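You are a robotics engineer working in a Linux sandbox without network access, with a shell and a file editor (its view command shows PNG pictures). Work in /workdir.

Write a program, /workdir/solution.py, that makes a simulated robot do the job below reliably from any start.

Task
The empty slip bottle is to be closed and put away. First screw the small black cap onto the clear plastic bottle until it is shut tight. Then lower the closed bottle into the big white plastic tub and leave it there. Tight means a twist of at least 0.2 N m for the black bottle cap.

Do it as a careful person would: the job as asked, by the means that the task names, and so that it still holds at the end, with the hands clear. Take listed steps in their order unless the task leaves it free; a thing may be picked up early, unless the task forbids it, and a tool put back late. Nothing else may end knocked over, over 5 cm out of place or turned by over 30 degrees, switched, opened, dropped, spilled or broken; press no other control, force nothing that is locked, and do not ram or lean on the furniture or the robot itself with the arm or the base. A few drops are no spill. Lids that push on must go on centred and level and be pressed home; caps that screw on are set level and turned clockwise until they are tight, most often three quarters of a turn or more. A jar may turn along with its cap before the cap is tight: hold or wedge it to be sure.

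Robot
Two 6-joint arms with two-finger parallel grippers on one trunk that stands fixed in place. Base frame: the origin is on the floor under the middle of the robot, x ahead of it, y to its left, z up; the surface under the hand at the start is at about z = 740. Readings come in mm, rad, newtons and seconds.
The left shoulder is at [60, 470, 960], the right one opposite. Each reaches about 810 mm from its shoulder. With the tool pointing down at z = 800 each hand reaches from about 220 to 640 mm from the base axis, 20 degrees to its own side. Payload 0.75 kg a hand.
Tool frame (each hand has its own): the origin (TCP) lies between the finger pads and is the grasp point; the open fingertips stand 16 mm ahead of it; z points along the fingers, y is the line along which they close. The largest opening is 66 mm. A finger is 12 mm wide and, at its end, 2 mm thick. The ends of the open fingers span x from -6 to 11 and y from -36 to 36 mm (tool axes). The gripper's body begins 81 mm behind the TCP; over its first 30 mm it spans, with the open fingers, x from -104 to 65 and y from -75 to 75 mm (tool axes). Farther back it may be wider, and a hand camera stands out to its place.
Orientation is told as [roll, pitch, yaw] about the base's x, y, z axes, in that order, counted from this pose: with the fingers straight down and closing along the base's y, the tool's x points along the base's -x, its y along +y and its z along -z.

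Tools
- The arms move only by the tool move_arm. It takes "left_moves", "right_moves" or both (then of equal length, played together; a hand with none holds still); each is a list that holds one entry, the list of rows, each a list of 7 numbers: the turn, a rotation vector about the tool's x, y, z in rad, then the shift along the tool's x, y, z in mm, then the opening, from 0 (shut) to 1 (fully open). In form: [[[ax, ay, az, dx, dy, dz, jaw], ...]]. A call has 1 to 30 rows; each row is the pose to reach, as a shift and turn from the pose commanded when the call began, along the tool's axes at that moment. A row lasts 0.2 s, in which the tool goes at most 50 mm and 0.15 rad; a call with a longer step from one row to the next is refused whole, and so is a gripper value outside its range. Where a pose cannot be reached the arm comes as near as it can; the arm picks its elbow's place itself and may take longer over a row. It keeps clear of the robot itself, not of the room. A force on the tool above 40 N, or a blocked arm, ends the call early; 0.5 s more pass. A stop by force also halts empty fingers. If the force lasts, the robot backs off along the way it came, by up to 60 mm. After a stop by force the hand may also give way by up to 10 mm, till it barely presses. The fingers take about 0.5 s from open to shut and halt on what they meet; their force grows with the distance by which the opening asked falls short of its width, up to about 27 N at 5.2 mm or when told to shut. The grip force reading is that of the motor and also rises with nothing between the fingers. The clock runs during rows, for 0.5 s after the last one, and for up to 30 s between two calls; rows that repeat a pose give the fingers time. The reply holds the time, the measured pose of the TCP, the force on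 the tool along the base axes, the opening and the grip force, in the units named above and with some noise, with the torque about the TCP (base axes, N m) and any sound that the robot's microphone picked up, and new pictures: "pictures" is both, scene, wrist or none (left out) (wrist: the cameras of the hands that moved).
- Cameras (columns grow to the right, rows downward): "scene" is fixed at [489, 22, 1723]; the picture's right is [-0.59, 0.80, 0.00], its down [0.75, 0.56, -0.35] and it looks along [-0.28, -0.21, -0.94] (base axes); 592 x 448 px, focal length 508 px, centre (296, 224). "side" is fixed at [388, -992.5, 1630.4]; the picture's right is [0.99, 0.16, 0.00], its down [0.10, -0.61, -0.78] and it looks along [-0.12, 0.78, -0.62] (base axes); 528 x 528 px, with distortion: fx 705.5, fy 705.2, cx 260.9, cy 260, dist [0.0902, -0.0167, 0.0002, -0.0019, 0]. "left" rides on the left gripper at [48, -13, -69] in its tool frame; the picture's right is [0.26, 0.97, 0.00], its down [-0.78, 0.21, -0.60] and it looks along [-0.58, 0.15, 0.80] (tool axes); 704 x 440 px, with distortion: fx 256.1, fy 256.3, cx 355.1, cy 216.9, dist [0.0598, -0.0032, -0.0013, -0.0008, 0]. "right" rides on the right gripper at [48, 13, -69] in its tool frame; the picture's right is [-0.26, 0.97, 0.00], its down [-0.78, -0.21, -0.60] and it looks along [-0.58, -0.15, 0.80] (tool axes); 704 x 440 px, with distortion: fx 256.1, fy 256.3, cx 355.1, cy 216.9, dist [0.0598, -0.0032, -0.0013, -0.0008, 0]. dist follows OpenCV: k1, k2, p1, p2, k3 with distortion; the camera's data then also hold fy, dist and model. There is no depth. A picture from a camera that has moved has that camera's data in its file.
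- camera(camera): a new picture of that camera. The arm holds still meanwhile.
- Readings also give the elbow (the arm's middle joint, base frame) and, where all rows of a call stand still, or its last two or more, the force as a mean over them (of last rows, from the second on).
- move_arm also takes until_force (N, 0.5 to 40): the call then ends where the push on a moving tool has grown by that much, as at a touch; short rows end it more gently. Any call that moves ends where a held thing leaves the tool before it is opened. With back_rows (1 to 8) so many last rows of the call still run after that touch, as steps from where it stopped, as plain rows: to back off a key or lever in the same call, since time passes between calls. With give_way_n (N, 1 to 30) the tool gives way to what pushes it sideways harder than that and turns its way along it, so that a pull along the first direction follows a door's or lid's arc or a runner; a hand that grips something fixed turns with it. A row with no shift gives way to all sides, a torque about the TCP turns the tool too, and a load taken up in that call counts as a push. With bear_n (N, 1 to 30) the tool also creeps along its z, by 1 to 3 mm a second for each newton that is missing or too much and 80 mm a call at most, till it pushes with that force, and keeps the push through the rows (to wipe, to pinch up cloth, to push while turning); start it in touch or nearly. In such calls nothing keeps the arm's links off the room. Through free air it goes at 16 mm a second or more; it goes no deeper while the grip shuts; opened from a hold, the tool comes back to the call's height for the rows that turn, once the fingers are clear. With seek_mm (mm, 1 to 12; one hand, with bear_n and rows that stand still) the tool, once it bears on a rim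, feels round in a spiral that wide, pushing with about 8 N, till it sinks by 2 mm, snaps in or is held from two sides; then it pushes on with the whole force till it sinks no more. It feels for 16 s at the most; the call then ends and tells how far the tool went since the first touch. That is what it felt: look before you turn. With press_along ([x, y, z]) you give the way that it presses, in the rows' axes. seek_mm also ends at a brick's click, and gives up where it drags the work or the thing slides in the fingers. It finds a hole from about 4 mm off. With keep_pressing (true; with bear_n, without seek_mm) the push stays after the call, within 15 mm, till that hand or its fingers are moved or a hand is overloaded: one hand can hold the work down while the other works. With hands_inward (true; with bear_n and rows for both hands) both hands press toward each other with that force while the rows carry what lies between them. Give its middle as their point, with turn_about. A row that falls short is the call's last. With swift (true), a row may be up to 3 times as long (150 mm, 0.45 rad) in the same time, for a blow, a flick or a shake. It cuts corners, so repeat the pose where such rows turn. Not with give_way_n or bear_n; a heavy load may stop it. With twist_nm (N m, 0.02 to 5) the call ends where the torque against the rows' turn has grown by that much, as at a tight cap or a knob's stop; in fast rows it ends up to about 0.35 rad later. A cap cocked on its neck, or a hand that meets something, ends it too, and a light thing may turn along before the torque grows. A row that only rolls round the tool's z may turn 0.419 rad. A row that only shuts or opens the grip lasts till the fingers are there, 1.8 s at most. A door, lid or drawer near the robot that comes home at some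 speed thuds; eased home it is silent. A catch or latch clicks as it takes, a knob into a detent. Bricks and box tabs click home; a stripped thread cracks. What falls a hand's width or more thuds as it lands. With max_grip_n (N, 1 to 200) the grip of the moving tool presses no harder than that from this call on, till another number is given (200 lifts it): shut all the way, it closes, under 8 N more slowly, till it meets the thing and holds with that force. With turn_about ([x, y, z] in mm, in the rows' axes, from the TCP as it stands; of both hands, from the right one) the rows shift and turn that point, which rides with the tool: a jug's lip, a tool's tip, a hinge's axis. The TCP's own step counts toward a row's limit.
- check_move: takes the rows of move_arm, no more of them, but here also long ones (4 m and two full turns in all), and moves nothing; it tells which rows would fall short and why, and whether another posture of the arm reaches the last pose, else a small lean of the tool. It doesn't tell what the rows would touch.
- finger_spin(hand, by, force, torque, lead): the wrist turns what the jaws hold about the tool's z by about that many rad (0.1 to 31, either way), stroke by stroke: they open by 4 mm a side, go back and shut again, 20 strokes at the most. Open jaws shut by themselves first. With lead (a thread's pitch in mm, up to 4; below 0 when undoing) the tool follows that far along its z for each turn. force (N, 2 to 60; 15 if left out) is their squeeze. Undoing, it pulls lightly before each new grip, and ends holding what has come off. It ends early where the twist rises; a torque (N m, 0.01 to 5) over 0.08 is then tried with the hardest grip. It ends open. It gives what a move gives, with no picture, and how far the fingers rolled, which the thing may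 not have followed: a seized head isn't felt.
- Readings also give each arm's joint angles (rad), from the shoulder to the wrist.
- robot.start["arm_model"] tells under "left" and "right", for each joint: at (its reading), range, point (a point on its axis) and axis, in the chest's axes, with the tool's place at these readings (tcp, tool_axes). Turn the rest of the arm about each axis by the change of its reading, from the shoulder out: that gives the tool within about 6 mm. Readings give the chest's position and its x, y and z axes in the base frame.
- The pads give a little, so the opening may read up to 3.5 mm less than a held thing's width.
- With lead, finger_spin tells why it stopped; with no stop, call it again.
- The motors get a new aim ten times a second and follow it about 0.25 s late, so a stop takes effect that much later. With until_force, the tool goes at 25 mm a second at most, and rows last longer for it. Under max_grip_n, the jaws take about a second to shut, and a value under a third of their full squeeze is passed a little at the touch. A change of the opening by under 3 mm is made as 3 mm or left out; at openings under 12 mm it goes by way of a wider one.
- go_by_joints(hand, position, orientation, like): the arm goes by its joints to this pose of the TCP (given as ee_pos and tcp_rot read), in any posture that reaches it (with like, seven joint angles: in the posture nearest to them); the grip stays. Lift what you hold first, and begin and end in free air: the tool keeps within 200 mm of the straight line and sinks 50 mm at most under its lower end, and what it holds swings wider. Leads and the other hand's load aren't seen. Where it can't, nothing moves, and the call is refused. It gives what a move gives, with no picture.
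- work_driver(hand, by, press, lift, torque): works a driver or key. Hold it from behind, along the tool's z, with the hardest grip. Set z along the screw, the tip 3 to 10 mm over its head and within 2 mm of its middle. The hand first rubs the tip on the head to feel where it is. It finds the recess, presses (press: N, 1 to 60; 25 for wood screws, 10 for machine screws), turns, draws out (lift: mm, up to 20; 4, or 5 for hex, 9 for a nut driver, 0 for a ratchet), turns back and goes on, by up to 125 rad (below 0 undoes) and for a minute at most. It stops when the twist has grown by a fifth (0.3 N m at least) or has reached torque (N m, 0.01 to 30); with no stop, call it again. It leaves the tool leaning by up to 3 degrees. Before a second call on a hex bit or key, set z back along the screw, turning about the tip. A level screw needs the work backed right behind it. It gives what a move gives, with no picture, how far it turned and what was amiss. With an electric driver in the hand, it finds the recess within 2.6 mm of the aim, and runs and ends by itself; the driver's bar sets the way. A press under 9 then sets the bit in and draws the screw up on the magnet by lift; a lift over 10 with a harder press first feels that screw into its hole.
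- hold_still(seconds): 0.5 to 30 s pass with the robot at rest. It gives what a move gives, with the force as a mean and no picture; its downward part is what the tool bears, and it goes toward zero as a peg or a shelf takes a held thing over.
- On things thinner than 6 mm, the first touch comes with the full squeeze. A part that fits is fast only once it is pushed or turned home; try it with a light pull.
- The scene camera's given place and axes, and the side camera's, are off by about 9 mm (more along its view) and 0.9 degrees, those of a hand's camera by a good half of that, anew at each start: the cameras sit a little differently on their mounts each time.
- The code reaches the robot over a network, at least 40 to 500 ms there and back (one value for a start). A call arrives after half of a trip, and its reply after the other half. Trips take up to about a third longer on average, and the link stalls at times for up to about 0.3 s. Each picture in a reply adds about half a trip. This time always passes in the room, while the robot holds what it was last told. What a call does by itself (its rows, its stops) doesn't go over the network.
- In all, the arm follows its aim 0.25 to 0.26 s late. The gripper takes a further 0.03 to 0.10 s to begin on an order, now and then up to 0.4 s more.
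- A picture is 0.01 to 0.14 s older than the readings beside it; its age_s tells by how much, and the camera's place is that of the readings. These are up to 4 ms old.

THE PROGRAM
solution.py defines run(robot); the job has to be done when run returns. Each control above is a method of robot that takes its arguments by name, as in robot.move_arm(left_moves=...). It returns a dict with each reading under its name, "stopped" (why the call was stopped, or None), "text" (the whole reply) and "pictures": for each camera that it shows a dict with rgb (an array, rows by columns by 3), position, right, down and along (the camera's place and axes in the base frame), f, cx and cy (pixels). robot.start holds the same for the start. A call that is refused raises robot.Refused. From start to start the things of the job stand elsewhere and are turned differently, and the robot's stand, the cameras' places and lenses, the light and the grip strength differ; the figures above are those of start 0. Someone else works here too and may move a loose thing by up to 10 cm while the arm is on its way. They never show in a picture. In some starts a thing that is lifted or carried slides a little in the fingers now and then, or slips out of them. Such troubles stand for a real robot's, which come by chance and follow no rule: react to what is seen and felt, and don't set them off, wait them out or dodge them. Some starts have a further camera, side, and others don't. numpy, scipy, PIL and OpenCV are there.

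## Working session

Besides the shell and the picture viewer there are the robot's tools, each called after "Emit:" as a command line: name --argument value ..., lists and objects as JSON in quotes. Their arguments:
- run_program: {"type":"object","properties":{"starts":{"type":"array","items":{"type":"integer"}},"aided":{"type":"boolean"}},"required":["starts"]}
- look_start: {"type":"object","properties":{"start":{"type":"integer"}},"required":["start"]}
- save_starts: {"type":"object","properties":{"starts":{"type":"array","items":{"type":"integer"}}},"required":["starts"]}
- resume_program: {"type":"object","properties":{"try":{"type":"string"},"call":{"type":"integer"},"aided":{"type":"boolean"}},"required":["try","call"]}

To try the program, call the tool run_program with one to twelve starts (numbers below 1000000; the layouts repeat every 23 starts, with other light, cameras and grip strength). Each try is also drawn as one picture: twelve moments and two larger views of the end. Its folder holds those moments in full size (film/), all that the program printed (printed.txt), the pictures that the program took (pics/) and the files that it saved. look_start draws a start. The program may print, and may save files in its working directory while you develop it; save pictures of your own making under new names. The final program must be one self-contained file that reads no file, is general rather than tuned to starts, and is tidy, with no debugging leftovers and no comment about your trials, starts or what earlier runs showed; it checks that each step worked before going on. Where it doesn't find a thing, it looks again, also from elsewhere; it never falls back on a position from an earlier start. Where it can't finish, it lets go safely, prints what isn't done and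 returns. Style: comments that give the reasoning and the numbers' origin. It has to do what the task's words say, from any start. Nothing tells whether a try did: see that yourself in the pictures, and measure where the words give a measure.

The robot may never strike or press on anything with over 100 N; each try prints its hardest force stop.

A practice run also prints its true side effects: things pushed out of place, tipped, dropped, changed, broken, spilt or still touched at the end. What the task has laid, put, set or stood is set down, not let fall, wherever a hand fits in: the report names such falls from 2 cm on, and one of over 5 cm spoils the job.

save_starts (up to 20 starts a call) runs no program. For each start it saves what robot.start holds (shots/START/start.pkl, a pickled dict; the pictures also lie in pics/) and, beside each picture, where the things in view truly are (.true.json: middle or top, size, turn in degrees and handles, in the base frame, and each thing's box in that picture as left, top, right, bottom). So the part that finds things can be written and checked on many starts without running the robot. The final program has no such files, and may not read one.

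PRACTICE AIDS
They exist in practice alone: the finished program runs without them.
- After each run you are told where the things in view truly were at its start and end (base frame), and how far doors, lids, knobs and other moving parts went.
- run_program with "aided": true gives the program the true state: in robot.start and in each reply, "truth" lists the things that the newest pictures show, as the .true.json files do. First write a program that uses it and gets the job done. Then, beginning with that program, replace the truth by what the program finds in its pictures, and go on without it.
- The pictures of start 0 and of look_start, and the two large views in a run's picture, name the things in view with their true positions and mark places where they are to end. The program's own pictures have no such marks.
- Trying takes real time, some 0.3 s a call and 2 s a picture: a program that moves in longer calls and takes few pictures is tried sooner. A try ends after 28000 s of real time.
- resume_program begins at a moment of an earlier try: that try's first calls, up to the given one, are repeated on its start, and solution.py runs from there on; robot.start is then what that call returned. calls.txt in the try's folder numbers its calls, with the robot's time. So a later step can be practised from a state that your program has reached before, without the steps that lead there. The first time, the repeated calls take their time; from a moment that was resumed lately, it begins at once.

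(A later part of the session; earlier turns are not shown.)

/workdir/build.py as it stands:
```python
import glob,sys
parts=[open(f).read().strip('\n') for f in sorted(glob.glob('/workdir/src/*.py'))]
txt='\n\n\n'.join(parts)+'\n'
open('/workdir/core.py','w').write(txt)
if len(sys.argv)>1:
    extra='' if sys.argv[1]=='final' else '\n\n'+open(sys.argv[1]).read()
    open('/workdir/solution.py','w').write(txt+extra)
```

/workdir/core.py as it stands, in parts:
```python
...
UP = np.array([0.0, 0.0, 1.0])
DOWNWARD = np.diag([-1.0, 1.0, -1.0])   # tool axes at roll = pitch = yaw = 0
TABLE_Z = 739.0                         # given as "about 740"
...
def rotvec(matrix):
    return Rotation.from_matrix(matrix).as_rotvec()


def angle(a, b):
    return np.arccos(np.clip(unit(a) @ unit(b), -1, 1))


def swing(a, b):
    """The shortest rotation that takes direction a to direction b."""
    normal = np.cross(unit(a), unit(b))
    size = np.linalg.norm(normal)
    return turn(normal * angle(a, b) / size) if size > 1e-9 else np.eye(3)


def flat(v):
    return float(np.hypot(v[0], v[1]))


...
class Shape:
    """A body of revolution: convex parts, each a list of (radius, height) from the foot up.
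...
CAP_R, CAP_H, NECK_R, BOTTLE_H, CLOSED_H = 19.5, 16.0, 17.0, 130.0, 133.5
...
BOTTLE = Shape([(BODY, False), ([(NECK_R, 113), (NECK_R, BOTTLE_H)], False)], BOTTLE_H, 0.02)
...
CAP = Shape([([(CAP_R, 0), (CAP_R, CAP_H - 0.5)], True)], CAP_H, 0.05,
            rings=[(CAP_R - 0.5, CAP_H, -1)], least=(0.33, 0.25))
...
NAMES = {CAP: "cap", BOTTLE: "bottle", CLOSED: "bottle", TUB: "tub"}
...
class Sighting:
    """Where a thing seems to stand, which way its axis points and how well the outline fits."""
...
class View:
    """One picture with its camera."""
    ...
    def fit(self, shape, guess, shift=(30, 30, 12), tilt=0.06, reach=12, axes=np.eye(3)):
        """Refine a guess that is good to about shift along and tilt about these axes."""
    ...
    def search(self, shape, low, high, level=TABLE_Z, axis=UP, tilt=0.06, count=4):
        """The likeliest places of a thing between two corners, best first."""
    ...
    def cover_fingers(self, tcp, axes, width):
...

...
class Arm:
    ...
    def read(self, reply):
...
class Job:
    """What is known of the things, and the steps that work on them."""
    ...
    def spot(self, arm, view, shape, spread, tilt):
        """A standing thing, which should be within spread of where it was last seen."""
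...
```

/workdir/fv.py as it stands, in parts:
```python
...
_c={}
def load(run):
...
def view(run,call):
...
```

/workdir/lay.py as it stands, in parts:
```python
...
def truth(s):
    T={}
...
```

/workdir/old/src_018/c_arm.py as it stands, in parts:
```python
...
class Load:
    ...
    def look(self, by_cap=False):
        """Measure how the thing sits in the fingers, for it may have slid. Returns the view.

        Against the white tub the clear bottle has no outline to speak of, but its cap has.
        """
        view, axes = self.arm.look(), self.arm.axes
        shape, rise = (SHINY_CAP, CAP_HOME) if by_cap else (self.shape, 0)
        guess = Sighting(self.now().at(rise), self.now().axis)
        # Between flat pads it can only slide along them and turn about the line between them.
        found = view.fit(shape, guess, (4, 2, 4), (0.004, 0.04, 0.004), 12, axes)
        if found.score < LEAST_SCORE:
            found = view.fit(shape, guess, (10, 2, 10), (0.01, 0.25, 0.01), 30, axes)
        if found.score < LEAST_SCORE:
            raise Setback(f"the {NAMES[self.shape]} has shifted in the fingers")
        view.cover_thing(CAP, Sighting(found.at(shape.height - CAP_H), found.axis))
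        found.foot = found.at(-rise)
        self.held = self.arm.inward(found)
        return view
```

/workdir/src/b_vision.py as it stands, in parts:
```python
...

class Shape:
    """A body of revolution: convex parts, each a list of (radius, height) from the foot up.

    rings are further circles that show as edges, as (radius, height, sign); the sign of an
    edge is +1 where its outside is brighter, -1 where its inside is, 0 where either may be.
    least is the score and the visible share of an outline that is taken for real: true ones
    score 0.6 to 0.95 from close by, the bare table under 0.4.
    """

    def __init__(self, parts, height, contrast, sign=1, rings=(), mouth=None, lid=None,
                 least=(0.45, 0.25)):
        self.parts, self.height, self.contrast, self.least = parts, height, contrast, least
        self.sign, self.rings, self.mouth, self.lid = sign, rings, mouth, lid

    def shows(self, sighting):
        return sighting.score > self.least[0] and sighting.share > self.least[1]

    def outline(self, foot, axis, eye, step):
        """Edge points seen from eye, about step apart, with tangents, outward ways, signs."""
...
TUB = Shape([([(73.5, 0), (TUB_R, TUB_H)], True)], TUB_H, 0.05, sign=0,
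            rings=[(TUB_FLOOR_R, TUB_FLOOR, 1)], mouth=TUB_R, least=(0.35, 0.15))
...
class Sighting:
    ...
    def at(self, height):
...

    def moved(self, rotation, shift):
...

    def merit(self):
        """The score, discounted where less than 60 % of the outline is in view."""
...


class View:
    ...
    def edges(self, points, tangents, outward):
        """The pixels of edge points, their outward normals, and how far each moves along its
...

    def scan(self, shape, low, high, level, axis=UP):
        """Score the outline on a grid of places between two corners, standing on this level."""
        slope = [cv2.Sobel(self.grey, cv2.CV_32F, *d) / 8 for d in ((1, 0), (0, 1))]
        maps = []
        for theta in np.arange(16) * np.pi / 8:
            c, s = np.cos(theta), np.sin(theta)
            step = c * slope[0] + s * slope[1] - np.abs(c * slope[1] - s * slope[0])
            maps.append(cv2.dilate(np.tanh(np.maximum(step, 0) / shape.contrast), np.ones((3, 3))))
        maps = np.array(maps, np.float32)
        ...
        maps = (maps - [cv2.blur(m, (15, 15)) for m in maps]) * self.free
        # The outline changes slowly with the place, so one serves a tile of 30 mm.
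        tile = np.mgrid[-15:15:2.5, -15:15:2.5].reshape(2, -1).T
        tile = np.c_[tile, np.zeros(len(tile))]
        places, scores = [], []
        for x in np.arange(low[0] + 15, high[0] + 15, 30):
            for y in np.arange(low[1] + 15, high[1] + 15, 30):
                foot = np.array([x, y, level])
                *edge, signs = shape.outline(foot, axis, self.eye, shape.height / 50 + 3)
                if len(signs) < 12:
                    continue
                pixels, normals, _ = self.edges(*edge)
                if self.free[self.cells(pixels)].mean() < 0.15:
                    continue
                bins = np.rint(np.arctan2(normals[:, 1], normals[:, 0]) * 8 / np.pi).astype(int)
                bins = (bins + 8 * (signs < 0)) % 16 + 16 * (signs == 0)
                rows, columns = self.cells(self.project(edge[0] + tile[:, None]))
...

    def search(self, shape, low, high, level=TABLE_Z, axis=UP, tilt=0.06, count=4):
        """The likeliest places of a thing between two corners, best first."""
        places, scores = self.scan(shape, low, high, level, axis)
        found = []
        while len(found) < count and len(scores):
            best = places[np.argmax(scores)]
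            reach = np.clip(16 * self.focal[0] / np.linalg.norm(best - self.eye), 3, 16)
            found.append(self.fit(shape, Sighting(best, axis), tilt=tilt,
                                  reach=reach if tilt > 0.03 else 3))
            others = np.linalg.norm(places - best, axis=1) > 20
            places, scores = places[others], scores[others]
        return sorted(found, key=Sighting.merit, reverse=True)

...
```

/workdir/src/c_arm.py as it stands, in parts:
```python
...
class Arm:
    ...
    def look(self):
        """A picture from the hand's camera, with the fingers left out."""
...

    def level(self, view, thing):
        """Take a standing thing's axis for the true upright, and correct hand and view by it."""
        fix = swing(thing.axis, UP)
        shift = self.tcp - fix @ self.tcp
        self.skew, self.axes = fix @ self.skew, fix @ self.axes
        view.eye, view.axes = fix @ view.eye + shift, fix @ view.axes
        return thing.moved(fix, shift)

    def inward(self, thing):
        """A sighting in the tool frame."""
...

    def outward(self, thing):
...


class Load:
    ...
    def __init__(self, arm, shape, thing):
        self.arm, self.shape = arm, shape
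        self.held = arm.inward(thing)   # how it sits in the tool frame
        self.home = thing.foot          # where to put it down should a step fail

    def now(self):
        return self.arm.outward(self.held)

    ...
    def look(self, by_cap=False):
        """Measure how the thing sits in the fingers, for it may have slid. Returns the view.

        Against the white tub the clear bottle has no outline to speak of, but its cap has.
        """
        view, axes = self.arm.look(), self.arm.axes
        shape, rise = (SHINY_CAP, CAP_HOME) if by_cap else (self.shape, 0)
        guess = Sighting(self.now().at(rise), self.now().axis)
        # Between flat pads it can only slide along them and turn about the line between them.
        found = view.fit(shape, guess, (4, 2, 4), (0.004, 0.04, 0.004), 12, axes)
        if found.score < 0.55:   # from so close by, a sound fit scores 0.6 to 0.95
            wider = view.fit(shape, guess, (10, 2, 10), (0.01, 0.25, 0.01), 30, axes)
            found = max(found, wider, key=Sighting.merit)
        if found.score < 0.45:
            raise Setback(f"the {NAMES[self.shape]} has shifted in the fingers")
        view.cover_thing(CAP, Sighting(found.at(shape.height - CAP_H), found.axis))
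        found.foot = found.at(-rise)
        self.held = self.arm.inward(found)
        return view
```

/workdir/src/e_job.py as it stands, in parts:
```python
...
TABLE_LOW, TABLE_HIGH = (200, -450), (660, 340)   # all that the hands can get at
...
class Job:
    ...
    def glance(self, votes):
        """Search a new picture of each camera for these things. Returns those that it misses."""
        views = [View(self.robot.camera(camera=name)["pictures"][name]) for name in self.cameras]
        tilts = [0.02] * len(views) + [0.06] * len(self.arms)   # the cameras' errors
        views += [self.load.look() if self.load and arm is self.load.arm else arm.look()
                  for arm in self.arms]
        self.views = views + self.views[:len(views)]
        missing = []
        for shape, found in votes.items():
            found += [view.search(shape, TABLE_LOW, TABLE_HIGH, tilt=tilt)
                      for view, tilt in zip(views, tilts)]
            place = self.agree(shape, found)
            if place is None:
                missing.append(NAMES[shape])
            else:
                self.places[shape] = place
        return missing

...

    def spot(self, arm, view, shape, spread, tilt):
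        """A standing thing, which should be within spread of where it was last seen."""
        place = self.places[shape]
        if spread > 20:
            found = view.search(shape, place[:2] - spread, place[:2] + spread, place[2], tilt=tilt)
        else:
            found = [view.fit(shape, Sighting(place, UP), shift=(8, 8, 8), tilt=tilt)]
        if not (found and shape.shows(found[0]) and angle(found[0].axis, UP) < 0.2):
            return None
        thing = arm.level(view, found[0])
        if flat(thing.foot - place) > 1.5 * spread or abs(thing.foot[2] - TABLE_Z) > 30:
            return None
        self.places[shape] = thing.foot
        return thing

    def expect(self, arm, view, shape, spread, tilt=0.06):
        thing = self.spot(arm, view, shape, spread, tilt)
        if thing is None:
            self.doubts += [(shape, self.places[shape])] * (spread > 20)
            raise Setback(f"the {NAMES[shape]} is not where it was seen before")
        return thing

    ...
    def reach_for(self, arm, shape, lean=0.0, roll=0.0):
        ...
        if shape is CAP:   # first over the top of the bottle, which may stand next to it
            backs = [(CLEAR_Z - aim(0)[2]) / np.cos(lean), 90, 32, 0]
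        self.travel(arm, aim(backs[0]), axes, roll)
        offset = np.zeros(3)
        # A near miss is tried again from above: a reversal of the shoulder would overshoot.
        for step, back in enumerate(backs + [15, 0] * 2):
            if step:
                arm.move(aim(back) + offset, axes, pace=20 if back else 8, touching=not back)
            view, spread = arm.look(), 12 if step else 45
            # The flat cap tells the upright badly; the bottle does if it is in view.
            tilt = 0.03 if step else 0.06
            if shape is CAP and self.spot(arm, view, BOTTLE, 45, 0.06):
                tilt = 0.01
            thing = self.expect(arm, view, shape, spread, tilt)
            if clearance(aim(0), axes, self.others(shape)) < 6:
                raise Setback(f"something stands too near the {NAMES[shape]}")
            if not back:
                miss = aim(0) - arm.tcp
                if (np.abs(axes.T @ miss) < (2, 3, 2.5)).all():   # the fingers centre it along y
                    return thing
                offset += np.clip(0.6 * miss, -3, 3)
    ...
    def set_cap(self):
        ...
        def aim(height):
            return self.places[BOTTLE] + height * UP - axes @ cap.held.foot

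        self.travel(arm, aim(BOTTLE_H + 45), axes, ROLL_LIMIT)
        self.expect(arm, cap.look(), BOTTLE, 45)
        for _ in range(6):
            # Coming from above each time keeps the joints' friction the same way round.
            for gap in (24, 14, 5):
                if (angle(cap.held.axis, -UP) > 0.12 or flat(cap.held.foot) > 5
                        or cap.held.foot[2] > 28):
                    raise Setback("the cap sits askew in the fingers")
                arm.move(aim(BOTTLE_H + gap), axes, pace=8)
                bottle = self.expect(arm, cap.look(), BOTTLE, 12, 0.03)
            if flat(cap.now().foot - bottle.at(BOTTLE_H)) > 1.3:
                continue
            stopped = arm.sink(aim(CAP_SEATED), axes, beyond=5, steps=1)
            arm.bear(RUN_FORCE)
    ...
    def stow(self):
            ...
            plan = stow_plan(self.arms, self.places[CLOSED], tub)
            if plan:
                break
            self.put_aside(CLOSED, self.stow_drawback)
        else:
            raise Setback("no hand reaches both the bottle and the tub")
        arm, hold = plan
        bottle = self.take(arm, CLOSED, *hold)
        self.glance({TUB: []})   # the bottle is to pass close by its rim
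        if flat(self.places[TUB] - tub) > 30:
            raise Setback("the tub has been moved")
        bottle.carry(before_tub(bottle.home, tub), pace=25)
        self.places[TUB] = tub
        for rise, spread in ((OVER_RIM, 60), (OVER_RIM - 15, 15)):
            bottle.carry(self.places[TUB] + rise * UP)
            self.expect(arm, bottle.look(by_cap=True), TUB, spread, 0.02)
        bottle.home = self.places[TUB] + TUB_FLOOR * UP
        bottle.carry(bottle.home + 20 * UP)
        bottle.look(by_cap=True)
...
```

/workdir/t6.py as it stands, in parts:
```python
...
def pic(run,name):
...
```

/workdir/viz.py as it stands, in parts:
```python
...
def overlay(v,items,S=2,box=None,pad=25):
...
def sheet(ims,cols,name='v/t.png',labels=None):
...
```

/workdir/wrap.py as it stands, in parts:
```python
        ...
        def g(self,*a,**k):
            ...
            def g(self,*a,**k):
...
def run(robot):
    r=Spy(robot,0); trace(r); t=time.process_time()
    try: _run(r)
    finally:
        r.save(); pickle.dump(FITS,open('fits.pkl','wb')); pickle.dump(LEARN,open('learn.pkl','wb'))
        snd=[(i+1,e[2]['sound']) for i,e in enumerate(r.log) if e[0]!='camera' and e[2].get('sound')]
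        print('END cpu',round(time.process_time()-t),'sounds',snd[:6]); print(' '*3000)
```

View /workdir/v/t.png

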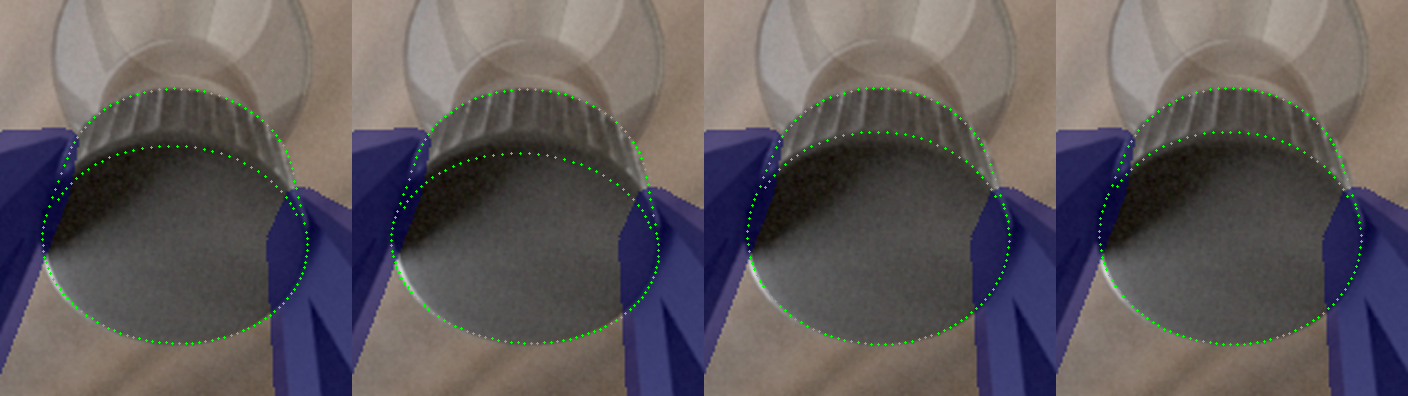

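```bash
cd /workdir && cat > t7.py <<'E'
from core import *
import pickle,glob,re
rows=[]
for d in sorted(glob.glob('runs/01[578]_start*')+glob.glob('runs/022*')):
    L=open(d+'/printed.txt').read().split('\n'); i=[k for k,l in enumerate(L) if 'set_cap' in l and '!!' not in l]
    if not i: continue
    L=L[i[-1]:]; j=[k for k,l in enumerate(L) if 'sink' in l][0]; L=L[:j]
    num=lambda l:int(re.search(r'\[(\d+)\]',l).group(1))
    caps=[num(l) for l in L if 'spot CAP' in l]; bots=[num(l) for l in L if 'spot BOT' in l and 'None' not in l and num(l)<=caps[-1]]
    lo=[l for l in L if 'load CAP' in l][0]; tl=np.array(re.search(r'tilt \[(.*?)\]',lo).group(1).split(),float)
    log=pickle.load(open(d+'/log.pkl','rb'))[1]; base,st=pickle.load(open(d+'/states.pkl','rb'))
    rep=log[caps[-1]-1][2]; ax=Rotation.from_euler('xyz',rep['left_tcp_rot']).as_matrix()@DOWNWARD
    def tool_tilt(c):  # tilt of the cap in the tool at the grip, were the skew that of call c
        a=st[c]['left']['skew']@ax; return np.degrees(np.cross(-UP,a.T@UP))[:2]
    if bots: rows.append((*tool_tilt(bots[-1]),*tool_tilt(caps[-1]),*tl)); print(d[5:],len(bots),np.round(rows[-1],1))
R=np.array(rows); print('by bottle - measured',(R[:,1]-R[:,5]).mean(),(R[:,1]-R[:,5]).std(),'by cap - measured',(R[:,3]-R[:,5]).mean(),(R[:,3]-R[:,5]).std(),'x',R[:,0].mean(),R[:,0].std())
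E
OMP_NUM_THREADS=1 python3 t7.py
```

```text
015_start10 2 [-1.   0.3  0.3 -0.8  0.8 -1.1]
015_start11 1 [ 0.1  1.4  0.  -0.1  0.2 -0.3]
015_start14 2 [-1.   1.6  0.6 -0.7  0.2 -0.8]
015_start15 2 [-0.6  2.3  0.3 -0.1  0.2 -0.2]
015_start16 1 [-0.2  2.  -0.  -0.   0.   0.1]
015_start17 2 [-1.1 -4.2 -0.4  0.4  0.3  0.5]
015_start19 2 [-1.2  0.7 -0.2 -0.8  0.  -0.8]
015_start20 3 [ 0.9  0.   0.2  0.1 -0.1  0.1]
015_start21 2 [ 0.6  1.6 -0.5 -0.4 -0.6 -0.4]
015_start22 2 [ 0.3  1.1 -0.3 -0.7 -0.2 -0.7]
015_start23 3 [ 0.2  0.1  1.1 -1.1  0.7 -1.4]
015_start24 1 [ 1.6  1.  -0.5 -0.5 -0.4 -0.6]
017_start20 3 [-0.5  0.1 -1.5  0.1 -1.5  0.3]
017_start25 2 [ 0.7  1.8 -0.3  0.3 -0.3  0.1]
017_start27 3 [-3.4  4.8 -0.4 -0.3 -0.2 -0.3]
017_start28 3 [-1.  -0.1 -0.1 -0.1  0.1 -0. ]
017_start29 1 [-3.8  3.   0.4 -1.1  0.4 -1.1]
017_start30 2 [ 0.8  1.3 -0.  -0.1  0.   0.1]
017_start31 2 [ 0.6  1.7  0.  -0.   0.   0. ]
017_start32 1 [-0.2  1.4  0.1 -0.6  0.1 -0.8]
017_start33 2 [ 0.3  2.2 -0.6  0.4 -0.6  0.2]
017_start34 2 [-0.1  1.1 -0.3 -0.3 -0.3 -0.5]
017_start35 1 [-0.8  0.6  0.1 -1.3  0.1 -1.2]
022_start105 2 [ 1.   1.1 -0.7  0.1 -0.7 -0.5]
022_start106 1 [-0.6  1.1 -0.7 -0.9 -0.7 -1. ]
022_start107 1 [-1.5  2.3 -0.8 -0.8 -0.5 -0.4]
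by bottle - measured 1.569980398679443 1.6549473696144685 by cap - measured 0.048556584633407535 0.1961703887300514 x -0.38661489153473727 1.2051359129892767
```

```bash
cd /workdir && cat > t8.py <<'E'
from fv import *
import glob,re,fv
ANY=Shape(CAP.parts,CAP_H,.05,sign=0,rings=[(CAP_R-.5,CAP_H,0)]); NOR=Shape(CAP.parts,CAP_H,.05,sign=0)
for d in sorted(glob.glob('runs/017_start*')+glob.glob('runs/022*')):
    L=open(d+'/printed.txt').read().split('\n'); i=[k for k,l in enumerate(L) if 'set_cap' in l and '!!' not in l]
    L=L[i[-1]:]; j=[k for k,l in enumerate(L) if 'sink' in l][0]; L=L[:j]
    num=lambda l:int(re.search(r'\[(\d+)\]',l).group(1))
    lo=[l for l in L if 'load CAP' in l]
    ser=[float(re.search(r'tilt \[(.*?)\]',l).group(1).split()[1]) for l in lo]
    out=[]
    for l in (lo[0],lo[-1]):
        v,its=view(d[5:],num(l)); g=dict(its)[CAP]; r=[]
        for sh in (CAP,ANY,NOR):
            f=Sighting(g.foot,-v.tool[:,2])
            for _ in range(3): f=v.fit(sh,f,(4,2,4),(.004,.04,.004),12,v.tool)
            r.append(round(float(np.degrees(np.cross(-UP,v.tool.T@f.axis))[1]),1))
        out.append((r,v.truth['cap']['tilt']))
    print(d[5:],ser[:5],out); fv._c.clear()
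E
OMP_NUM_THREADS=1 python3 t8.py
```

```text
017_start20 [0.3, 2.8, 2.9, 3.0, 2.9] [([-0.0, 3.1, 4.1], 0), ([3.0, -0.3, -0.5], 2)]
017_start25 [0.1, 0.3, 0.1, 0.5, 3.7] [([0.1, 3.3, 3.1], 0), ([4.1, 1.0, 1.5], 3)]
017_start26 [-0.7, 1.4, 1.4, 1.4, 1.5] [([-0.9, -0.9, 0.5], 1), ([1.5, 1.5, -2.9], 1)]
017_start27 [-0.3, 1.9, 1.7, 1.7, 1.9] [([-0.3, -0.3, 1.7], 2), ([1.9, -0.7, -0.8], 2)]
017_start28 [-0.0, 2.5, 2.7, 2.6, 2.6] [([-0.1, 2.7, 1.5], 1), ([2.6, 2.5, 3.8], 3)]
017_start29 [-1.1, 2.4, 2.5, 2.6, 2.5] [([-1.0, -0.9, 1.0], 0), ([2.4, -1.4, 0.8], 1)]
017_start30 [0.1, 2.6, 2.6, 2.6, 2.6] [([0.1, 0.1, 2.8], 0), ([2.6, 2.7, 0.5], 3)]
017_start31 [0.0, 2.8, 3.1, 3.0, 3.0] [([-0.0, -0.0, 2.5], 0), ([3.0, -0.3, 0.5], 2)]
017_start32 [-0.8, 1.5, 1.6, 1.6, 1.7] [([-0.8, -0.8, 1.1], 0), ([1.7, 1.7, -1.9], 1)]
017_start33 [0.2, 4.1, 3.7, 3.7, 3.7] [([0.1, 3.2, 3.2], 0), ([3.9, 0.2, 0.7], 2)]
017_start34 [-0.5, 2.1, 2.2, 2.2, 2.3] [([-0.5, -0.5, 1.7], 0), ([2.4, 2.3, -0.1], 3)]
017_start35 [-1.2, 1.2, 1.2, 1.2, 1.2] [([-1.1, -1.1, 1.1], 0), ([1.2, -2.4, -2.7], 1)]
022_start105 [-0.5, -1.6, -1.5, -1.4, -1.5] [([-0.6, -0.7, 1.2], 1), ([-1.8, -0.7, -1.5], 2)]
022_start106 [-1.0, 1.0, 1.1, 1.0, 1.0] [([-1.0, -0.9, 1.1], 0), ([0.9, 0.9, -2.9], 2)]
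022_start107 [-0.4, 1.6, 1.7, 1.7, 1.7] [([-0.6, -0.4, 1.8], 2), ([1.7, 1.7, -0.9], 2)]
```

```bash
cd /workdir && cat > t9.py <<'E'
from t6 import *
np.set_printoptions(precision=1,suppress=True)
base,st=pickle.load(open('runs/022_start106/states.pkl','rb')); lens=st[-1]['left']['lens']
log=pickle.load(open('runs/022_start106/log.pkl','rb'))[1]; rep=log[26][2]; p=View(rep['pictures']['left'])
ax=Rotation.from_euler('xyz',rep['left_tcp_rot']).as_matrix()@DOWNWARD; m_eye,m_ax=ax.T@(p.eye-rep['left_ee_pos']),ax.T@p.axes
class A(Arm):
    def __init__(s): s.skew=st[26]['left']['skew']
a=A(); j=Job.__new__(Job); j.places={BOTTLE:np.array([301.,9,738.5]),CAP:np.array([304.,183,739])}; ims=[]
for n,spread in(('033',45),('035',12)):
    v=View(pic('021_start106',n+'_left')); r=v.axes@m_ax.T; a.tcp=v.eye-r@m_eye; a.axes=a.skew@r
    v.eye,v.axes=a.tcp+a.axes@lens[0],a.axes@lens[1]; v.cover_fingers(a.tcp,a.axes,66); its=[]
    for sh,sp,t in((BOTTLE,45,.06),(CAP,spread,.01)):
        f=j.spot(a,v,sh,sp,t if sh is BOTTLE or b else .03); b=f
        print(n,NAMES[sh],f and (f.foot,round(f.score,2),round(f.share,2)),np.degrees(rotvec(a.skew)),a.tcp)
        if f: its.append((sh,f))
    ims.append(overlay(v,its,1,(0,0,704,300)) if its else np.zeros((9,9,3),np.uint8))
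sheet(ims,2)
E
OMP_NUM_THREADS=1 python3 t9.py
```

```text
033 bottle None [-6.9 -4.5  0.2] [304.  182.1 929.4]
033 cap (array([313.9, 156.7, 737.5]), np.float64(0.67), np.float64(1.0)) [-6.3 -3.4  0.2] [304.  182.1 929.4]
035 bottle None [-6.3 -3.4  0.2] [308.5 164.1 846. ]
035 cap None [-3.1 -2.5  0.2] [308.5 164.1 846. ]
```

```bash
cd /workdir && cat >> t9.py <<'E'
a=A(); v=View(pic('021_start106','033_left')); r=v.axes@m_ax.T; a.tcp=v.eye-r@m_eye; a.axes=a.skew@r
v.eye,v.axes=a.tcp+a.axes@lens[0],a.axes@lens[1]; v.cover_fingers(a.tcp,a.axes,66); p=np.array([301.,9,738.5]); ims=[]
for f in v.search(BOTTLE,p[:2]-45,p[:2]+45,p[2],tilt=.06)[:2]+[v.fit(BOTTLE,Sighting(p,UP),tilt=.03)]:
    print(f.foot,np.degrees(np.cross(UP,f.axis)),f.score,f.share); ims.append(overlay(v,[(BOTTLE,f)],1.8,(0,10,250,200)))
sheet(ims,3)
E
OMP_NUM_THREADS=1 python3 t9.py | tail -3
```

```text
[313.8  11.3 743.5] [ 9.3  2.9 -0. ] 0.8275809729857082 0.5714285714285714
[315.9   5.5 738. ] [-0.9 -0.5  0. ] 0.7722601903831242 0.7264150943396226
[304.8  10.3 749.9] [-0.4 -1.5  0. ] 0.24469493959496405 0.6454545454545455
```

View /workdir/v/t.png

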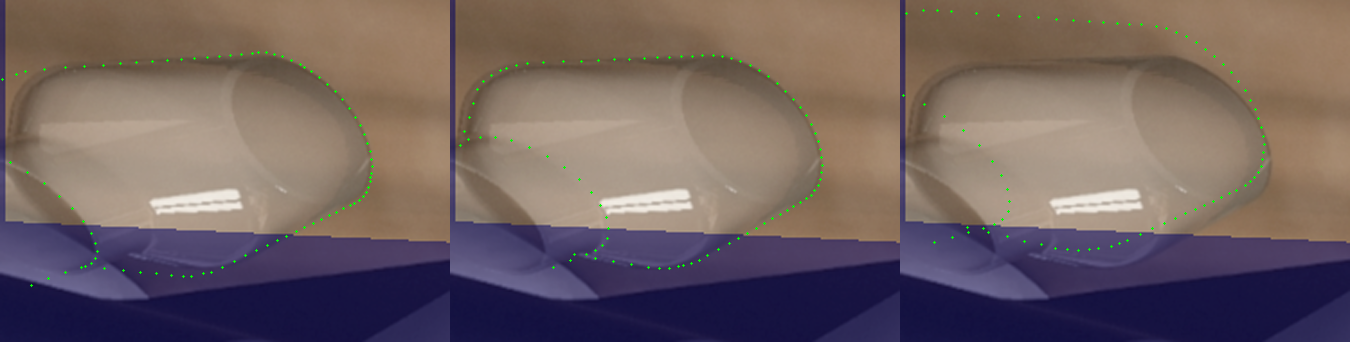

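```bash
cd /workdir && python3 - <<'E'
def sub(f,a,b,n=1):
    s=open(f).read(); assert s.count(a)==n,(f,a,s.count(a))
    open(f,'w').write(s.replace(a,b))
V='src/b_vision.py'; A='src/c_arm.py'; J='src/e_job.py'
s=open(J).read(); i=s.index('    def spot'); j=s.index('    def expect')
open(J,'w').write(s[:i]+'''    def spot(self, arm, view, shape, spread, tilt):
        """A standing thing, which should be within spread of where it was last seen."""
        place = self.places[shape]
        found = [view.fit(shape, Sighting(place, UP), (8, 8, 8), tilt)] if spread <= 20 else []
        if not found or found[0].score < SOUND_SCORE:
            found += view.search(shape, place[:2] - spread, place[:2] + spread, place[2], tilt)
        if not found:
            return None
        # The readings are off by 0.1 rad at most; a fit that leans more has caught other edges.
        thing = max(found, key=lambda s: s.merit() - 3 * angle(s.axis, UP) ** 2)
        foot = thing.moved(*arm.righting(thing)).foot
        if (not shape.shows(thing) or angle(thing.axis, UP) > 0.2
                or flat(foot - place) > 1.5 * spread or abs(foot[2] - TABLE_Z) > 30):
            return None
        self.places[shape] = foot
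        return arm.level(view, thing)

'''+s[j:])
sub(J,'''            tilt = 0.03 if step else 0.06
            if shape is CAP and self.spot(arm, view, BOTTLE, 45, 0.06):
''','''            tilt = 0.02 if step else 0.06
            if shape is CAP and self.spot(arm, view, BOTTLE, 45, tilt):
''')
sub(J,'view, spread = arm.look(), 12 if step else 45','view, spread = arm.look(), 15 if step else 45')
sub(J,'''        self.glance({TUB: []})   # the bottle is to pass close by its rim
        if flat(self.places[TUB] - tub) > 30:
''','''        self.glance({TUB: []})   # the bottle is to pass close by its rim
        if flat(self.places[TUB] - tub) > 45:   # more than two glances differ by
''')
sub(J,'angle(cap.held.axis, -UP) > 0.12','angle(cap.held.axis, -UP) > 0.14')
sub(J,'TABLE_LOW, TABLE_HIGH, tilt=tilt)','TABLE_LOW, TABLE_HIGH, TABLE_Z, tilt)')
sub(A,'''    def level(self, view, thing):
        """Take a standing thing's axis for the true upright, and correct hand and view by it."""
        fix = swing(thing.axis, UP)
        shift = self.tcp - fix @ self.tcp
''','''    def righting(self, thing):
        """The turn about the TCP that stands a thing upright, as a rotation and a shift."""
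        fix = swing(thing.axis, UP)
        return fix, self.tcp - fix @ self.tcp

    def level(self, view, thing):
        """Take a standing thing's axis for the true upright, and correct hand and view by it."""
        fix, shift = self.righting(thing)
''')
sub(A,'''        self.held = arm.inward(thing)   # how it sits in the tool frame
        self.home = thing.foot          # where to put it down should a step fail
''','''        self.held = arm.inward(thing)   # how it sits in the tool frame
        self.guess = self.held          # what the next look starts from
        self.home = thing.foot          # where to put it down should a step fail
''')
sub(A,'''        guess = Sighting(self.now().at(rise), self.now().axis)
''','''        guess = self.arm.outward(Sighting(self.guess.at(rise), self.guess.axis))
''')
sub(A,'''        if found.score < 0.55:   # from so close by, a sound fit scores 0.6 to 0.95
''','''        slid = found.score < SOUND_SCORE
        if slid:
''')
sub(A,'''        if found.score < 0.45:
''','''        if found.score < LEAST_SCORE:
''')
sub(A,'''        self.held = self.arm.inward(found)
''','''        self.held = self.arm.inward(found)
        if slid or shape.height > CAP_H:   # the cap tells its tilt too badly to build on
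            self.guess = self.held
''')
sub(V,'''class Shape:
''','''# From close by a true outline mostly scores 0.6 to 0.95, and the bare table under 0.4.
SOUND_SCORE, LEAST_SCORE = 0.55, 0.45


class Shape:
''')
sub(V,'''    least is the score and the visible share of an outline that is taken for real: true ones
    score 0.6 to 0.95 from close by, the bare table under 0.4.
''','''    least is the score and the visible share from which an outline is taken for real.
''')
sub(V,'least=(0.45, 0.25)','least=(LEAST_SCORE, 0.25)')
sub(V,'def scan(self, shape, low, high, level, axis=UP):','def scan(self, shape, low, high, level):')
sub(V,'shape.outline(foot, axis, self.eye, shape.height / 50 + 3)','shape.outline(foot, UP, self.eye, shape.height / 50 + 3)')
sub(V,'def search(self, shape, low, high, level=TABLE_Z, axis=UP, tilt=0.06, count=4):','def search(self, shape, low, high, level, tilt, count=4):')
sub(V,'self.scan(shape, low, high, level, axis)','self.scan(shape, low, high, level)')
sub(V,'Sighting(best, axis), tilt=tilt','Sighting(best, UP), tilt=tilt')
E
python3 build.py wrap.py; sed -i 's/p\[2\],tilt=.06/p[2],.06/' t9.py; OMP_NUM_THREADS=1 python3 t9.py | head -4; for d in runs/0[12]*; do [ -f $d/pics/000_scene.png ] && [ ! -f $d/pics/000_side.png ] && echo -n "$d "; done; ls shots | while read s; do [ -f shots/$s/pics/000_side.png ] || echo -n "$s "; done
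```

```text
033 bottle (array([314.3,   8.6, 735.1]), np.float64(0.77), np.float64(0.73)) [ 3.4 -1.2 -0. ] [304.  182.1 929.4]
033 cap (array([306.6, 187.6, 736.2]), np.float64(0.76), np.float64(1.0)) [ 3.4 -1.2 -0. ] [304.  182.1 929.4]
035 bottle None [ 3.4 -1.2 -0. ] [308.5 164.1 846. ]
035 cap (array([304.4, 189.3, 736.9]), np.float64(0.85), np.float64(1.0)) [ 4.1 -0.8 -0. ] [308.5 164.1 846. ]
```

```bash
cd /workdir && sed 's/    r=Spy(robot,0); trace(r); t=time.process_time()/    r=Spy(robot,0); r.start=dict(r.start,pictures={k:v for k,v in r.start["pictures"].items() if k!="side"}); trace(r); t=time.process_time()/' wrap.py > wrap_noside.py && python3 build.py wrap_noside.py && grep -c '!="side"' solution.py; cat sm.py ev.py
```

```text
1
"""sm.py NNN : summary of runs"""
import sys,glob,re,pickle,numpy as np
import tw
for d in sorted(sum((glob.glob(f'runs/{a}_start*') for a in sys.argv[1:]),[]),key=lambda d:(d[:8],int(d.split('start')[1]))):
    L=open(d+'/printed.txt').read().split('\n'); out=[]; call=0
    for l in L:
        m=re.match(r'\s*\[(\d+)\]',l)
        if m: call=m.group(1)
        if l.startswith(('Setback','twist','Not done','Done','Trace','final','The ')) or 'Error' in l: out.append(f'[{call}] '+l[:130])
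        if l.startswith('END') and 'sounds []' not in l: out.append(l[:200])
    try:
        T=tw.table(d[5:]); rl=np.degrees(np.unwrap(np.radians(T[:,5]))); ex=f'turn {rl[0]-rl[-1]:.0f} lastT {T[-4:,2].mean():.2f} Fz {T[-4:,3].mean():.0f}'
    except Exception as e: ex=''
    print(d[5:],ex,' | '.join(out))
"""ev.py NNN.. : disturbances seen in aided runs (jumps of things not held; slides in the fingers)"""
import sys,glob,pickle,re,numpy as np
np.set_printoptions(precision=0,suppress=True,linewidth=200)
for d in sorted(sum((glob.glob(f'runs/{a}_start*') for a in sys.argv[1:]),[]),key=lambda d:(d[:8],int(d.split('start')[1]))):
    try: start,log=pickle.load(open(d+'/log.pkl','rb'))
    except Exception as e: print(d,e); continue
    last={t['name']:(np.array(t['centre']),0) for t in start.get('truth',[])}; out=[]; shut=0
    for i,(n,kw,rep) in enumerate(log):
        if min(rep['left_gripper_width'],rep['right_gripper_width'])<60: 
            h='left' if rep['left_gripper_width']<60 else 'right'; tcp=np.array(rep[h+'_ee_pos'])
        else: h=None
        for t in rep.get('truth',[]):
            k=t['name']; c=np.array(t['centre'])
            near=h and np.linalg.norm((c-tcp)[:2])<25 and tcp[2]-c[2]<95
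            if k in last and not near and np.linalg.norm(c-last[k][0])>12 and not last[k][1]: out.append(f'[{i+1} t{rep["clock"]:.0f}] {k} {last[k][0]}->{c} tilt {t["tilt"]} L{np.array(rep["left_ee_pos"])} w{rep["left_gripper_width"]:.0f}')
            last[k]=(c,near)
    L=[np.array([float(x) for x in re.search(r'tool \[(.*?)\]',l).group(1).split()]) if ' load ' in l else None for l in open(d+'/printed.txt') if ' load ' in l or ' grip ' in l]
    sl=[abs(b[2]-a[2]) for a,b in zip(L,L[1:]) if a is not None and b is not None]
    print(d[5:],'max slide %.1f'%max(sl or [0]),*out,sep=' | ')
```

Emit:
run_program --starts '[113]' --aided true

```text
start 113: the program ran to its end; ended at 203 s after 121 calls; force stops 0; side effects: none; picture: runs/023_start113/film.png
truly, at the start (base frame, mm): slip bottle middle [440.0, 135.0, 804.0], turned 100.0 degrees; reclaim tub middle [448.0, -145.0, 805.0], turned -115.0 degrees; black bottle cap middle [310.0, 190.0, 747.0], turned -90.0 degrees; wire scoring tool middle [423.0, 309.0, 746.0], turned -86.0 degrees; wooden spoon middle [462.0, 450.0, 747.0], turned -89.0 degrees; large clay slab middle [578.0, 355.0, 756.0], turned -85.0 degrees
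truly, at the end (base frame, mm): slip bottle middle [451.0, -139.0, 809.0], turned -19.0 degrees; reclaim tub middle [448.0, -145.0, 805.0], turned -115.0 degrees; slip brush middle [418.0, 520.0, 746.0], turned -93.0 degrees; wire scoring tool middle [423.0, 309.0, 746.0], turned -86.0 degrees; wooden spoon middle [462.0, 450.0, 747.0], turned -89.0 degrees; black bottle cap middle [451.0, -139.0, 869.0], turned 18.0 degrees
```

Emit:
run_program --starts '[114,115,116,117,118,119,120,121,122,123,124,125]' --aided true

```text
start 114: the program ran to its end; ended at 197 s after 95 calls; force stops 0; side effects: none; picture: runs/024_start114/film.png
truly, at the start (base frame, mm): slip bottle middle [265.0, 40.0, 804.0], turned 145.0 degrees; reclaim tub middle [444.0, -191.0, 805.0], turned -166.0 degrees; black bottle cap middle [360.0, 140.0, 747.0], turned -90.0 degrees; wire scoring tool middle [473.0, 259.0, 746.0], turned -86.0 degrees
truly, at the end (base frame, mm): slip bottle middle [445.0, -190.0, 808.0], turned 59.0 degrees; reclaim tub middle [444.0, -191.0, 805.0], turned -166.0 degrees; black bottle cap middle [444.0, -190.0, 869.0], turned -32.0 degrees; slip brush middle [468.0, 470.0, 746.0], turned -93.0 degrees; wooden spoon middle [512.0, 400.0, 747.0], turned -89.0 degrees; wire scoring tool middle [473.0, 259.0, 746.0], turned -86.0 degrees

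start 115: the program ran to its end; ended at 239 s after 138 calls; force stops 0; side effects: none; picture: runs/024_start115/film.png
truly, at the start (base frame, mm): slip bottle middle [438.0, 55.0, 804.0], turned 14.0 degrees; reclaim tub middle [302.0, -250.0, 805.0], turned -82.0 degrees; black bottle cap middle [360.0, 140.0, 747.0], turned -90.0 degrees; wire scoring tool middle [473.0, 259.0, 746.0], turned -86.0 degrees
truly, at the end (base frame, mm): slip bottle middle [304.0, -247.0, 808.0], turned 160.0 degrees; reclaim tub middle [302.0, -250.0, 805.0], turned -82.0 degrees; black bottle cap middle [304.0, -247.0, 869.0], turned -166.0 degrees; slip brush middle [468.0, 470.0, 746.0], turned -93.0 degrees; wooden spoon middle [512.0, 400.0, 747.0], turned -89.0 degrees; wire scoring tool middle [473.0, 259.0, 746.0], turned -86.0 degrees

start 116: the program ran to its end; ended at 221 s after 115 calls; force stops 0; side effects: none; picture: runs/024_start116/film.png
truly, at the start (base frame, mm): slip bottle middle [284.0, 92.0, 804.0], turned 25.0 degrees; reclaim tub middle [326.0, -181.0, 805.0], turned -173.0 degrees; black bottle cap middle [360.0, 140.0, 747.0], turned -90.0 degrees; wire scoring tool middle [473.0, 259.0, 746.0], turned -86.0 degrees; wooden spoon middle [512.0, 400.0, 747.0], turned -89.0 degrees
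truly, at the end (base frame, mm): slip bottle middle [324.0, -180.0, 808.0], turned -37.0 degrees; reclaim tub middle [326.0, -181.0, 805.0], turned -173.0 degrees; black bottle cap middle [324.0, -180.0, 869.0], turned -40.0 degrees; slip brush middle [468.0, 470.0, 746.0], turned -93.0 degrees; wire scoring tool middle [473.0, 259.0, 746.0], turned -86.0 degrees; wooden spoon middle [512.0, 400.0, 747.0], turned -89.0 degrees

start 117: the program ran to its end; ended at 209 s after 120 calls; force stops 0; side effects: none; picture: runs/024_start117/film.png
truly, at the start (base frame, mm): slip bottle middle [494.0, 180.0, 804.0], turned -21.0 degrees; reclaim tub middle [394.0, -125.0, 805.0], turned 177.0 degrees; black bottle cap middle [360.0, 190.0, 747.0], turned -90.0 degrees; wire scoring tool middle [473.0, 309.0, 746.0], turned -86.0 degrees; wooden spoon middle [512.0, 450.0, 747.0], turned -89.0 degrees; slip brush middle [468.0, 520.0, 746.0], turned -93.0 degrees; large clay slab middle [628.0, 355.0, 756.0], turned -85.0 degrees
truly, at the end (base frame, mm): slip bottle middle [393.0, -129.0, 808.0], turned -145.0 degrees; reclaim tub middle [394.0, -125.0, 805.0], turned 178.0 degrees; black bottle cap middle [393.0, -129.0, 869.0], turned -29.0 degrees; slip brush middle [468.0, 520.0, 746.0], turned -93.0 degrees; wire scoring tool middle [473.0, 309.0, 746.0], turned -86.0 degrees; wooden spoon middle [512.0, 450.0, 747.0], turned -89.0 degrees

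start 118: the program ran to its end; ended at 203 s after 115 calls; force stops 0; side effects: none; picture: runs/024_start118/film.png
truly, at the start (base frame, mm): slip bottle middle [443.0, -17.0, 804.0], turned -27.0 degrees; reclaim tub middle [407.0, -242.0, 805.0], turned 6.0 degrees; black bottle cap middle [360.0, 140.0, 747.0], turned -90.0 degrees; wire scoring tool middle [473.0, 259.0, 746.0], turned -86.0 degrees
truly, at the end (base frame, mm): slip bottle middle [407.0, -240.0, 808.0], turned -87.0 degrees; reclaim tub middle [407.0, -242.0, 805.0], turned 6.0 degrees; black bottle cap middle [407.0, -240.0, 869.0], turned -35.0 degrees; slip brush middle [468.0, 470.0, 746.0], turned -93.0 degrees; wooden spoon middle [512.0, 400.0, 747.0], turned -89.0 degrees; wire scoring tool middle [473.0, 259.0, 746.0], turned -86.0 degrees

start 119: the program ran to its end; ended at 192 s after 93 calls; force stops 0; side effects: none; picture: runs/024_start119/film.png
truly, at the start (base frame, mm): slip bottle middle [384.0, 29.0, 804.0], turned -80.0 degrees; reclaim tub middle [405.0, -182.0, 805.0], turned 145.0 degrees; black bottle cap middle [360.0, 140.0, 747.0], turned -90.0 degrees; wire scoring tool middle [473.0, 259.0, 746.0], turned -86.0 degrees; wooden spoon middle [512.0, 400.0, 747.0], turned -89.0 degrees
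truly, at the end (base frame, mm): slip bottle middle [400.0, -183.0, 808.0], turned -176.0 degrees; reclaim tub middle [405.0, -182.0, 805.0], turned 145.0 degrees; black bottle cap middle [400.0, -183.0, 869.0], turned -38.0 degrees; slip brush middle [468.0, 470.0, 746.0], turned -93.0 degrees; wire scoring tool middle [473.0, 259.0, 746.0], turned -86.0 degrees; wooden spoon middle [512.0, 400.0, 747.0], turned -89.0 degrees

start 120: the program ran to its end; ended at 203 s after 112 calls; force stops 0; side effects: none; picture: runs/024_start120/film.png
truly, at the start (base frame, mm): slip bottle middle [258.0, -48.0, 804.0], turned 23.0 degrees; reclaim tub middle [291.0, -311.0, 805.0], turned 14.0 degrees; slip brush middle [418.0, 420.0, 746.0], turned -93.0 degrees; wooden spoon middle [462.0, 350.0, 747.0], turned -89.0 degrees; black engobe brush middle [418.0, 650.0, 746.0], turned -88.0 degrees; clay lid middle [582.0, 405.0, 756.0], turned -90.0 degrees; wire scoring tool middle [423.0, 209.0, 746.0], turned -86.0 degrees; plywood work board middle [612.0, 335.0, 744.0], turned -88.0 degrees; plaster dish middle [662.0, 565.0, 765.0], turned -90.0 degrees; large clay slab middle [578.0, 255.0, 756.0], turned -85.0 degrees; clay knob middle [658.0, 350.0, 762.0], turned -90.0 degrees; clay beaker middle [595.0, 775.0, 842.0], turned -90.0 degrees
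truly, at the end (base frame, mm): slip bottle middle [289.0, -315.0, 808.0], turned -74.0 degrees; reclaim tub middle [291.0, -311.0, 805.0], turned 14.0 degrees; black bottle cap middle [289.0, -315.0, 869.0], turned -40.0 degrees; slip brush middle [418.0, 420.0, 746.0], turned -93.0 degrees; wooden spoon middle [462.0, 350.0, 747.0], turned -89.0 degrees; wire scoring tool middle [423.0, 209.0, 746.0], turned -86.0 degrees; black engobe brush middle [418.0, 650.0, 746.0], turned -88.0 degrees

start 121: the program ran to its end; ended at 254 s after 134 calls; force stops 0; side effects: none; picture: runs/024_start121/film.png
truly, at the start (base frame, mm): slip bottle middle [354.0, -43.0, 804.0], turned 115.0 degrees; reclaim tub middle [530.0, -218.0, 805.0], turned 73.0 degrees; black bottle cap middle [360.0, 140.0, 747.0], turned -90.0 degrees; wire scoring tool middle [473.0, 259.0, 746.0], turned -86.0 degrees
truly, at the end (base frame, mm): slip bottle middle [530.0, -217.0, 809.0], turned -80.0 degrees; reclaim tub middle [531.0, -218.0, 805.0], turned 73.0 degrees; slip brush middle [468.0, 470.0, 746.0], turned -93.0 degrees; black bottle cap middle [530.0, -217.0, 869.0], turned -126.0 degrees; wooden spoon middle [512.0, 400.0, 747.0], turned -89.0 degrees; wire scoring tool middle [473.0, 259.0, 746.0], turned -86.0 degrees

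start 122: the program ran to its end; ended at 258 s after 117 calls; force stops 0; side effects: none; picture: runs/024_start122/film.png
truly, at the start (base frame, mm): slip bottle middle [350.0, -14.0, 804.0], turned 127.0 degrees; reclaim tub middle [522.0, -326.0, 805.0], turned -73.0 degrees; black bottle cap middle [360.0, 90.0, 747.0], turned -90.0 degrees; wire scoring tool middle [473.0, 209.0, 746.0], turned -86.0 degrees
truly, at the end (base frame, mm): slip bottle middle [522.0, -328.0, 809.0], turned -12.0 degrees; reclaim tub middle [523.0, -326.0, 805.0], turned -73.0 degrees; black bottle cap middle [521.0, -328.0, 869.0], turned -85.0 degrees; slip brush middle [468.0, 420.0, 746.0], turned -93.0 degrees; wooden spoon middle [512.0, 350.0, 747.0], turned -89.0 degrees; wire scoring tool middle [473.0, 209.0, 746.0], turned -86.0 degrees

start 123: the program ran to its end; ended at 235 s after 125 calls; force stops 0; side effects: none; picture: runs/024_start123/film.png
truly, at the start (base frame, mm): slip bottle middle [391.0, -11.0, 804.0], turned -179.0 degrees; reclaim tub middle [410.0, -251.0, 805.0], turned -44.0 degrees; black bottle cap middle [410.0, 90.0, 747.0], turned -90.0 degrees; wire scoring tool middle [523.0, 209.0, 746.0], turned -86.0 degrees
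truly, at the end (base frame, mm): slip bottle middle [410.0, -250.0, 808.0], turned -4.0 degrees; reclaim tub middle [410.0, -251.0, 805.0], turned -44.0 degrees; black bottle cap middle [410.0, -250.0, 869.0], turned -96.0 degrees; slip brush middle [518.0, 420.0, 746.0], turned -93.0 degrees

start 124: the program ran to its end; ended at 217 s after 121 calls; force stops 0; side effects: none; picture: runs/024_start124/film.png
truly, at the start (base frame, mm): slip bottle middle [285.0, 96.0, 804.0], turned -1.0 degrees; reclaim tub middle [414.0, -137.0, 805.0], turned -96.0 degrees; black bottle cap middle [360.0, 140.0, 747.0], turned -90.0 degrees; wire scoring tool middle [473.0, 259.0, 746.0], turned -86.0 degrees; wooden spoon middle [512.0, 400.0, 747.0], turned -89.0 degrees
truly, at the end (base frame, mm): slip bottle middle [417.0, -136.0, 808.0], turned -110.0 degrees; reclaim tub middle [414.0, -137.0, 805.0], turned -96.0 degrees; black bottle cap middle [417.0, -136.0, 869.0], turned -53.0 degrees; slip brush middle [468.0, 470.0, 746.0], turned -93.0 degrees; wire scoring tool middle [473.0, 259.0, 746.0], turned -86.0 degrees; wooden spoon middle [512.0, 400.0, 747.0], turned -89.0 degrees

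start 125: the program ran to its end; ended at 208 s after 114 calls; force stops 0; side effects: none; picture: runs/024_start125/film.png
truly, at the start (base frame, mm): slip bottle middle [484.0, 96.0, 804.0], turned -75.0 degrees; reclaim tub middle [491.0, -126.0, 805.0], turned -3.0 degrees; black bottle cap middle [360.0, 190.0, 747.0], turned -90.0 degrees; wire scoring tool middle [473.0, 309.0, 746.0], turned -86.0 degrees
truly, at the end (base frame, mm): slip bottle middle [489.0, -124.0, 809.0], turned -167.0 degrees; reclaim tub middle [491.0, -126.0, 805.0], turned -3.0 degrees; wire scoring tool middle [473.0, 309.0, 746.0], turned -86.0 degrees; slip brush middle [468.0, 520.0, 746.0], turned -93.0 degrees; wooden spoon middle [512.0, 450.0, 747.0], turned -89.0 degrees; black bottle cap middle [489.0, -124.0, 869.0], turned -71.0 degrees
```

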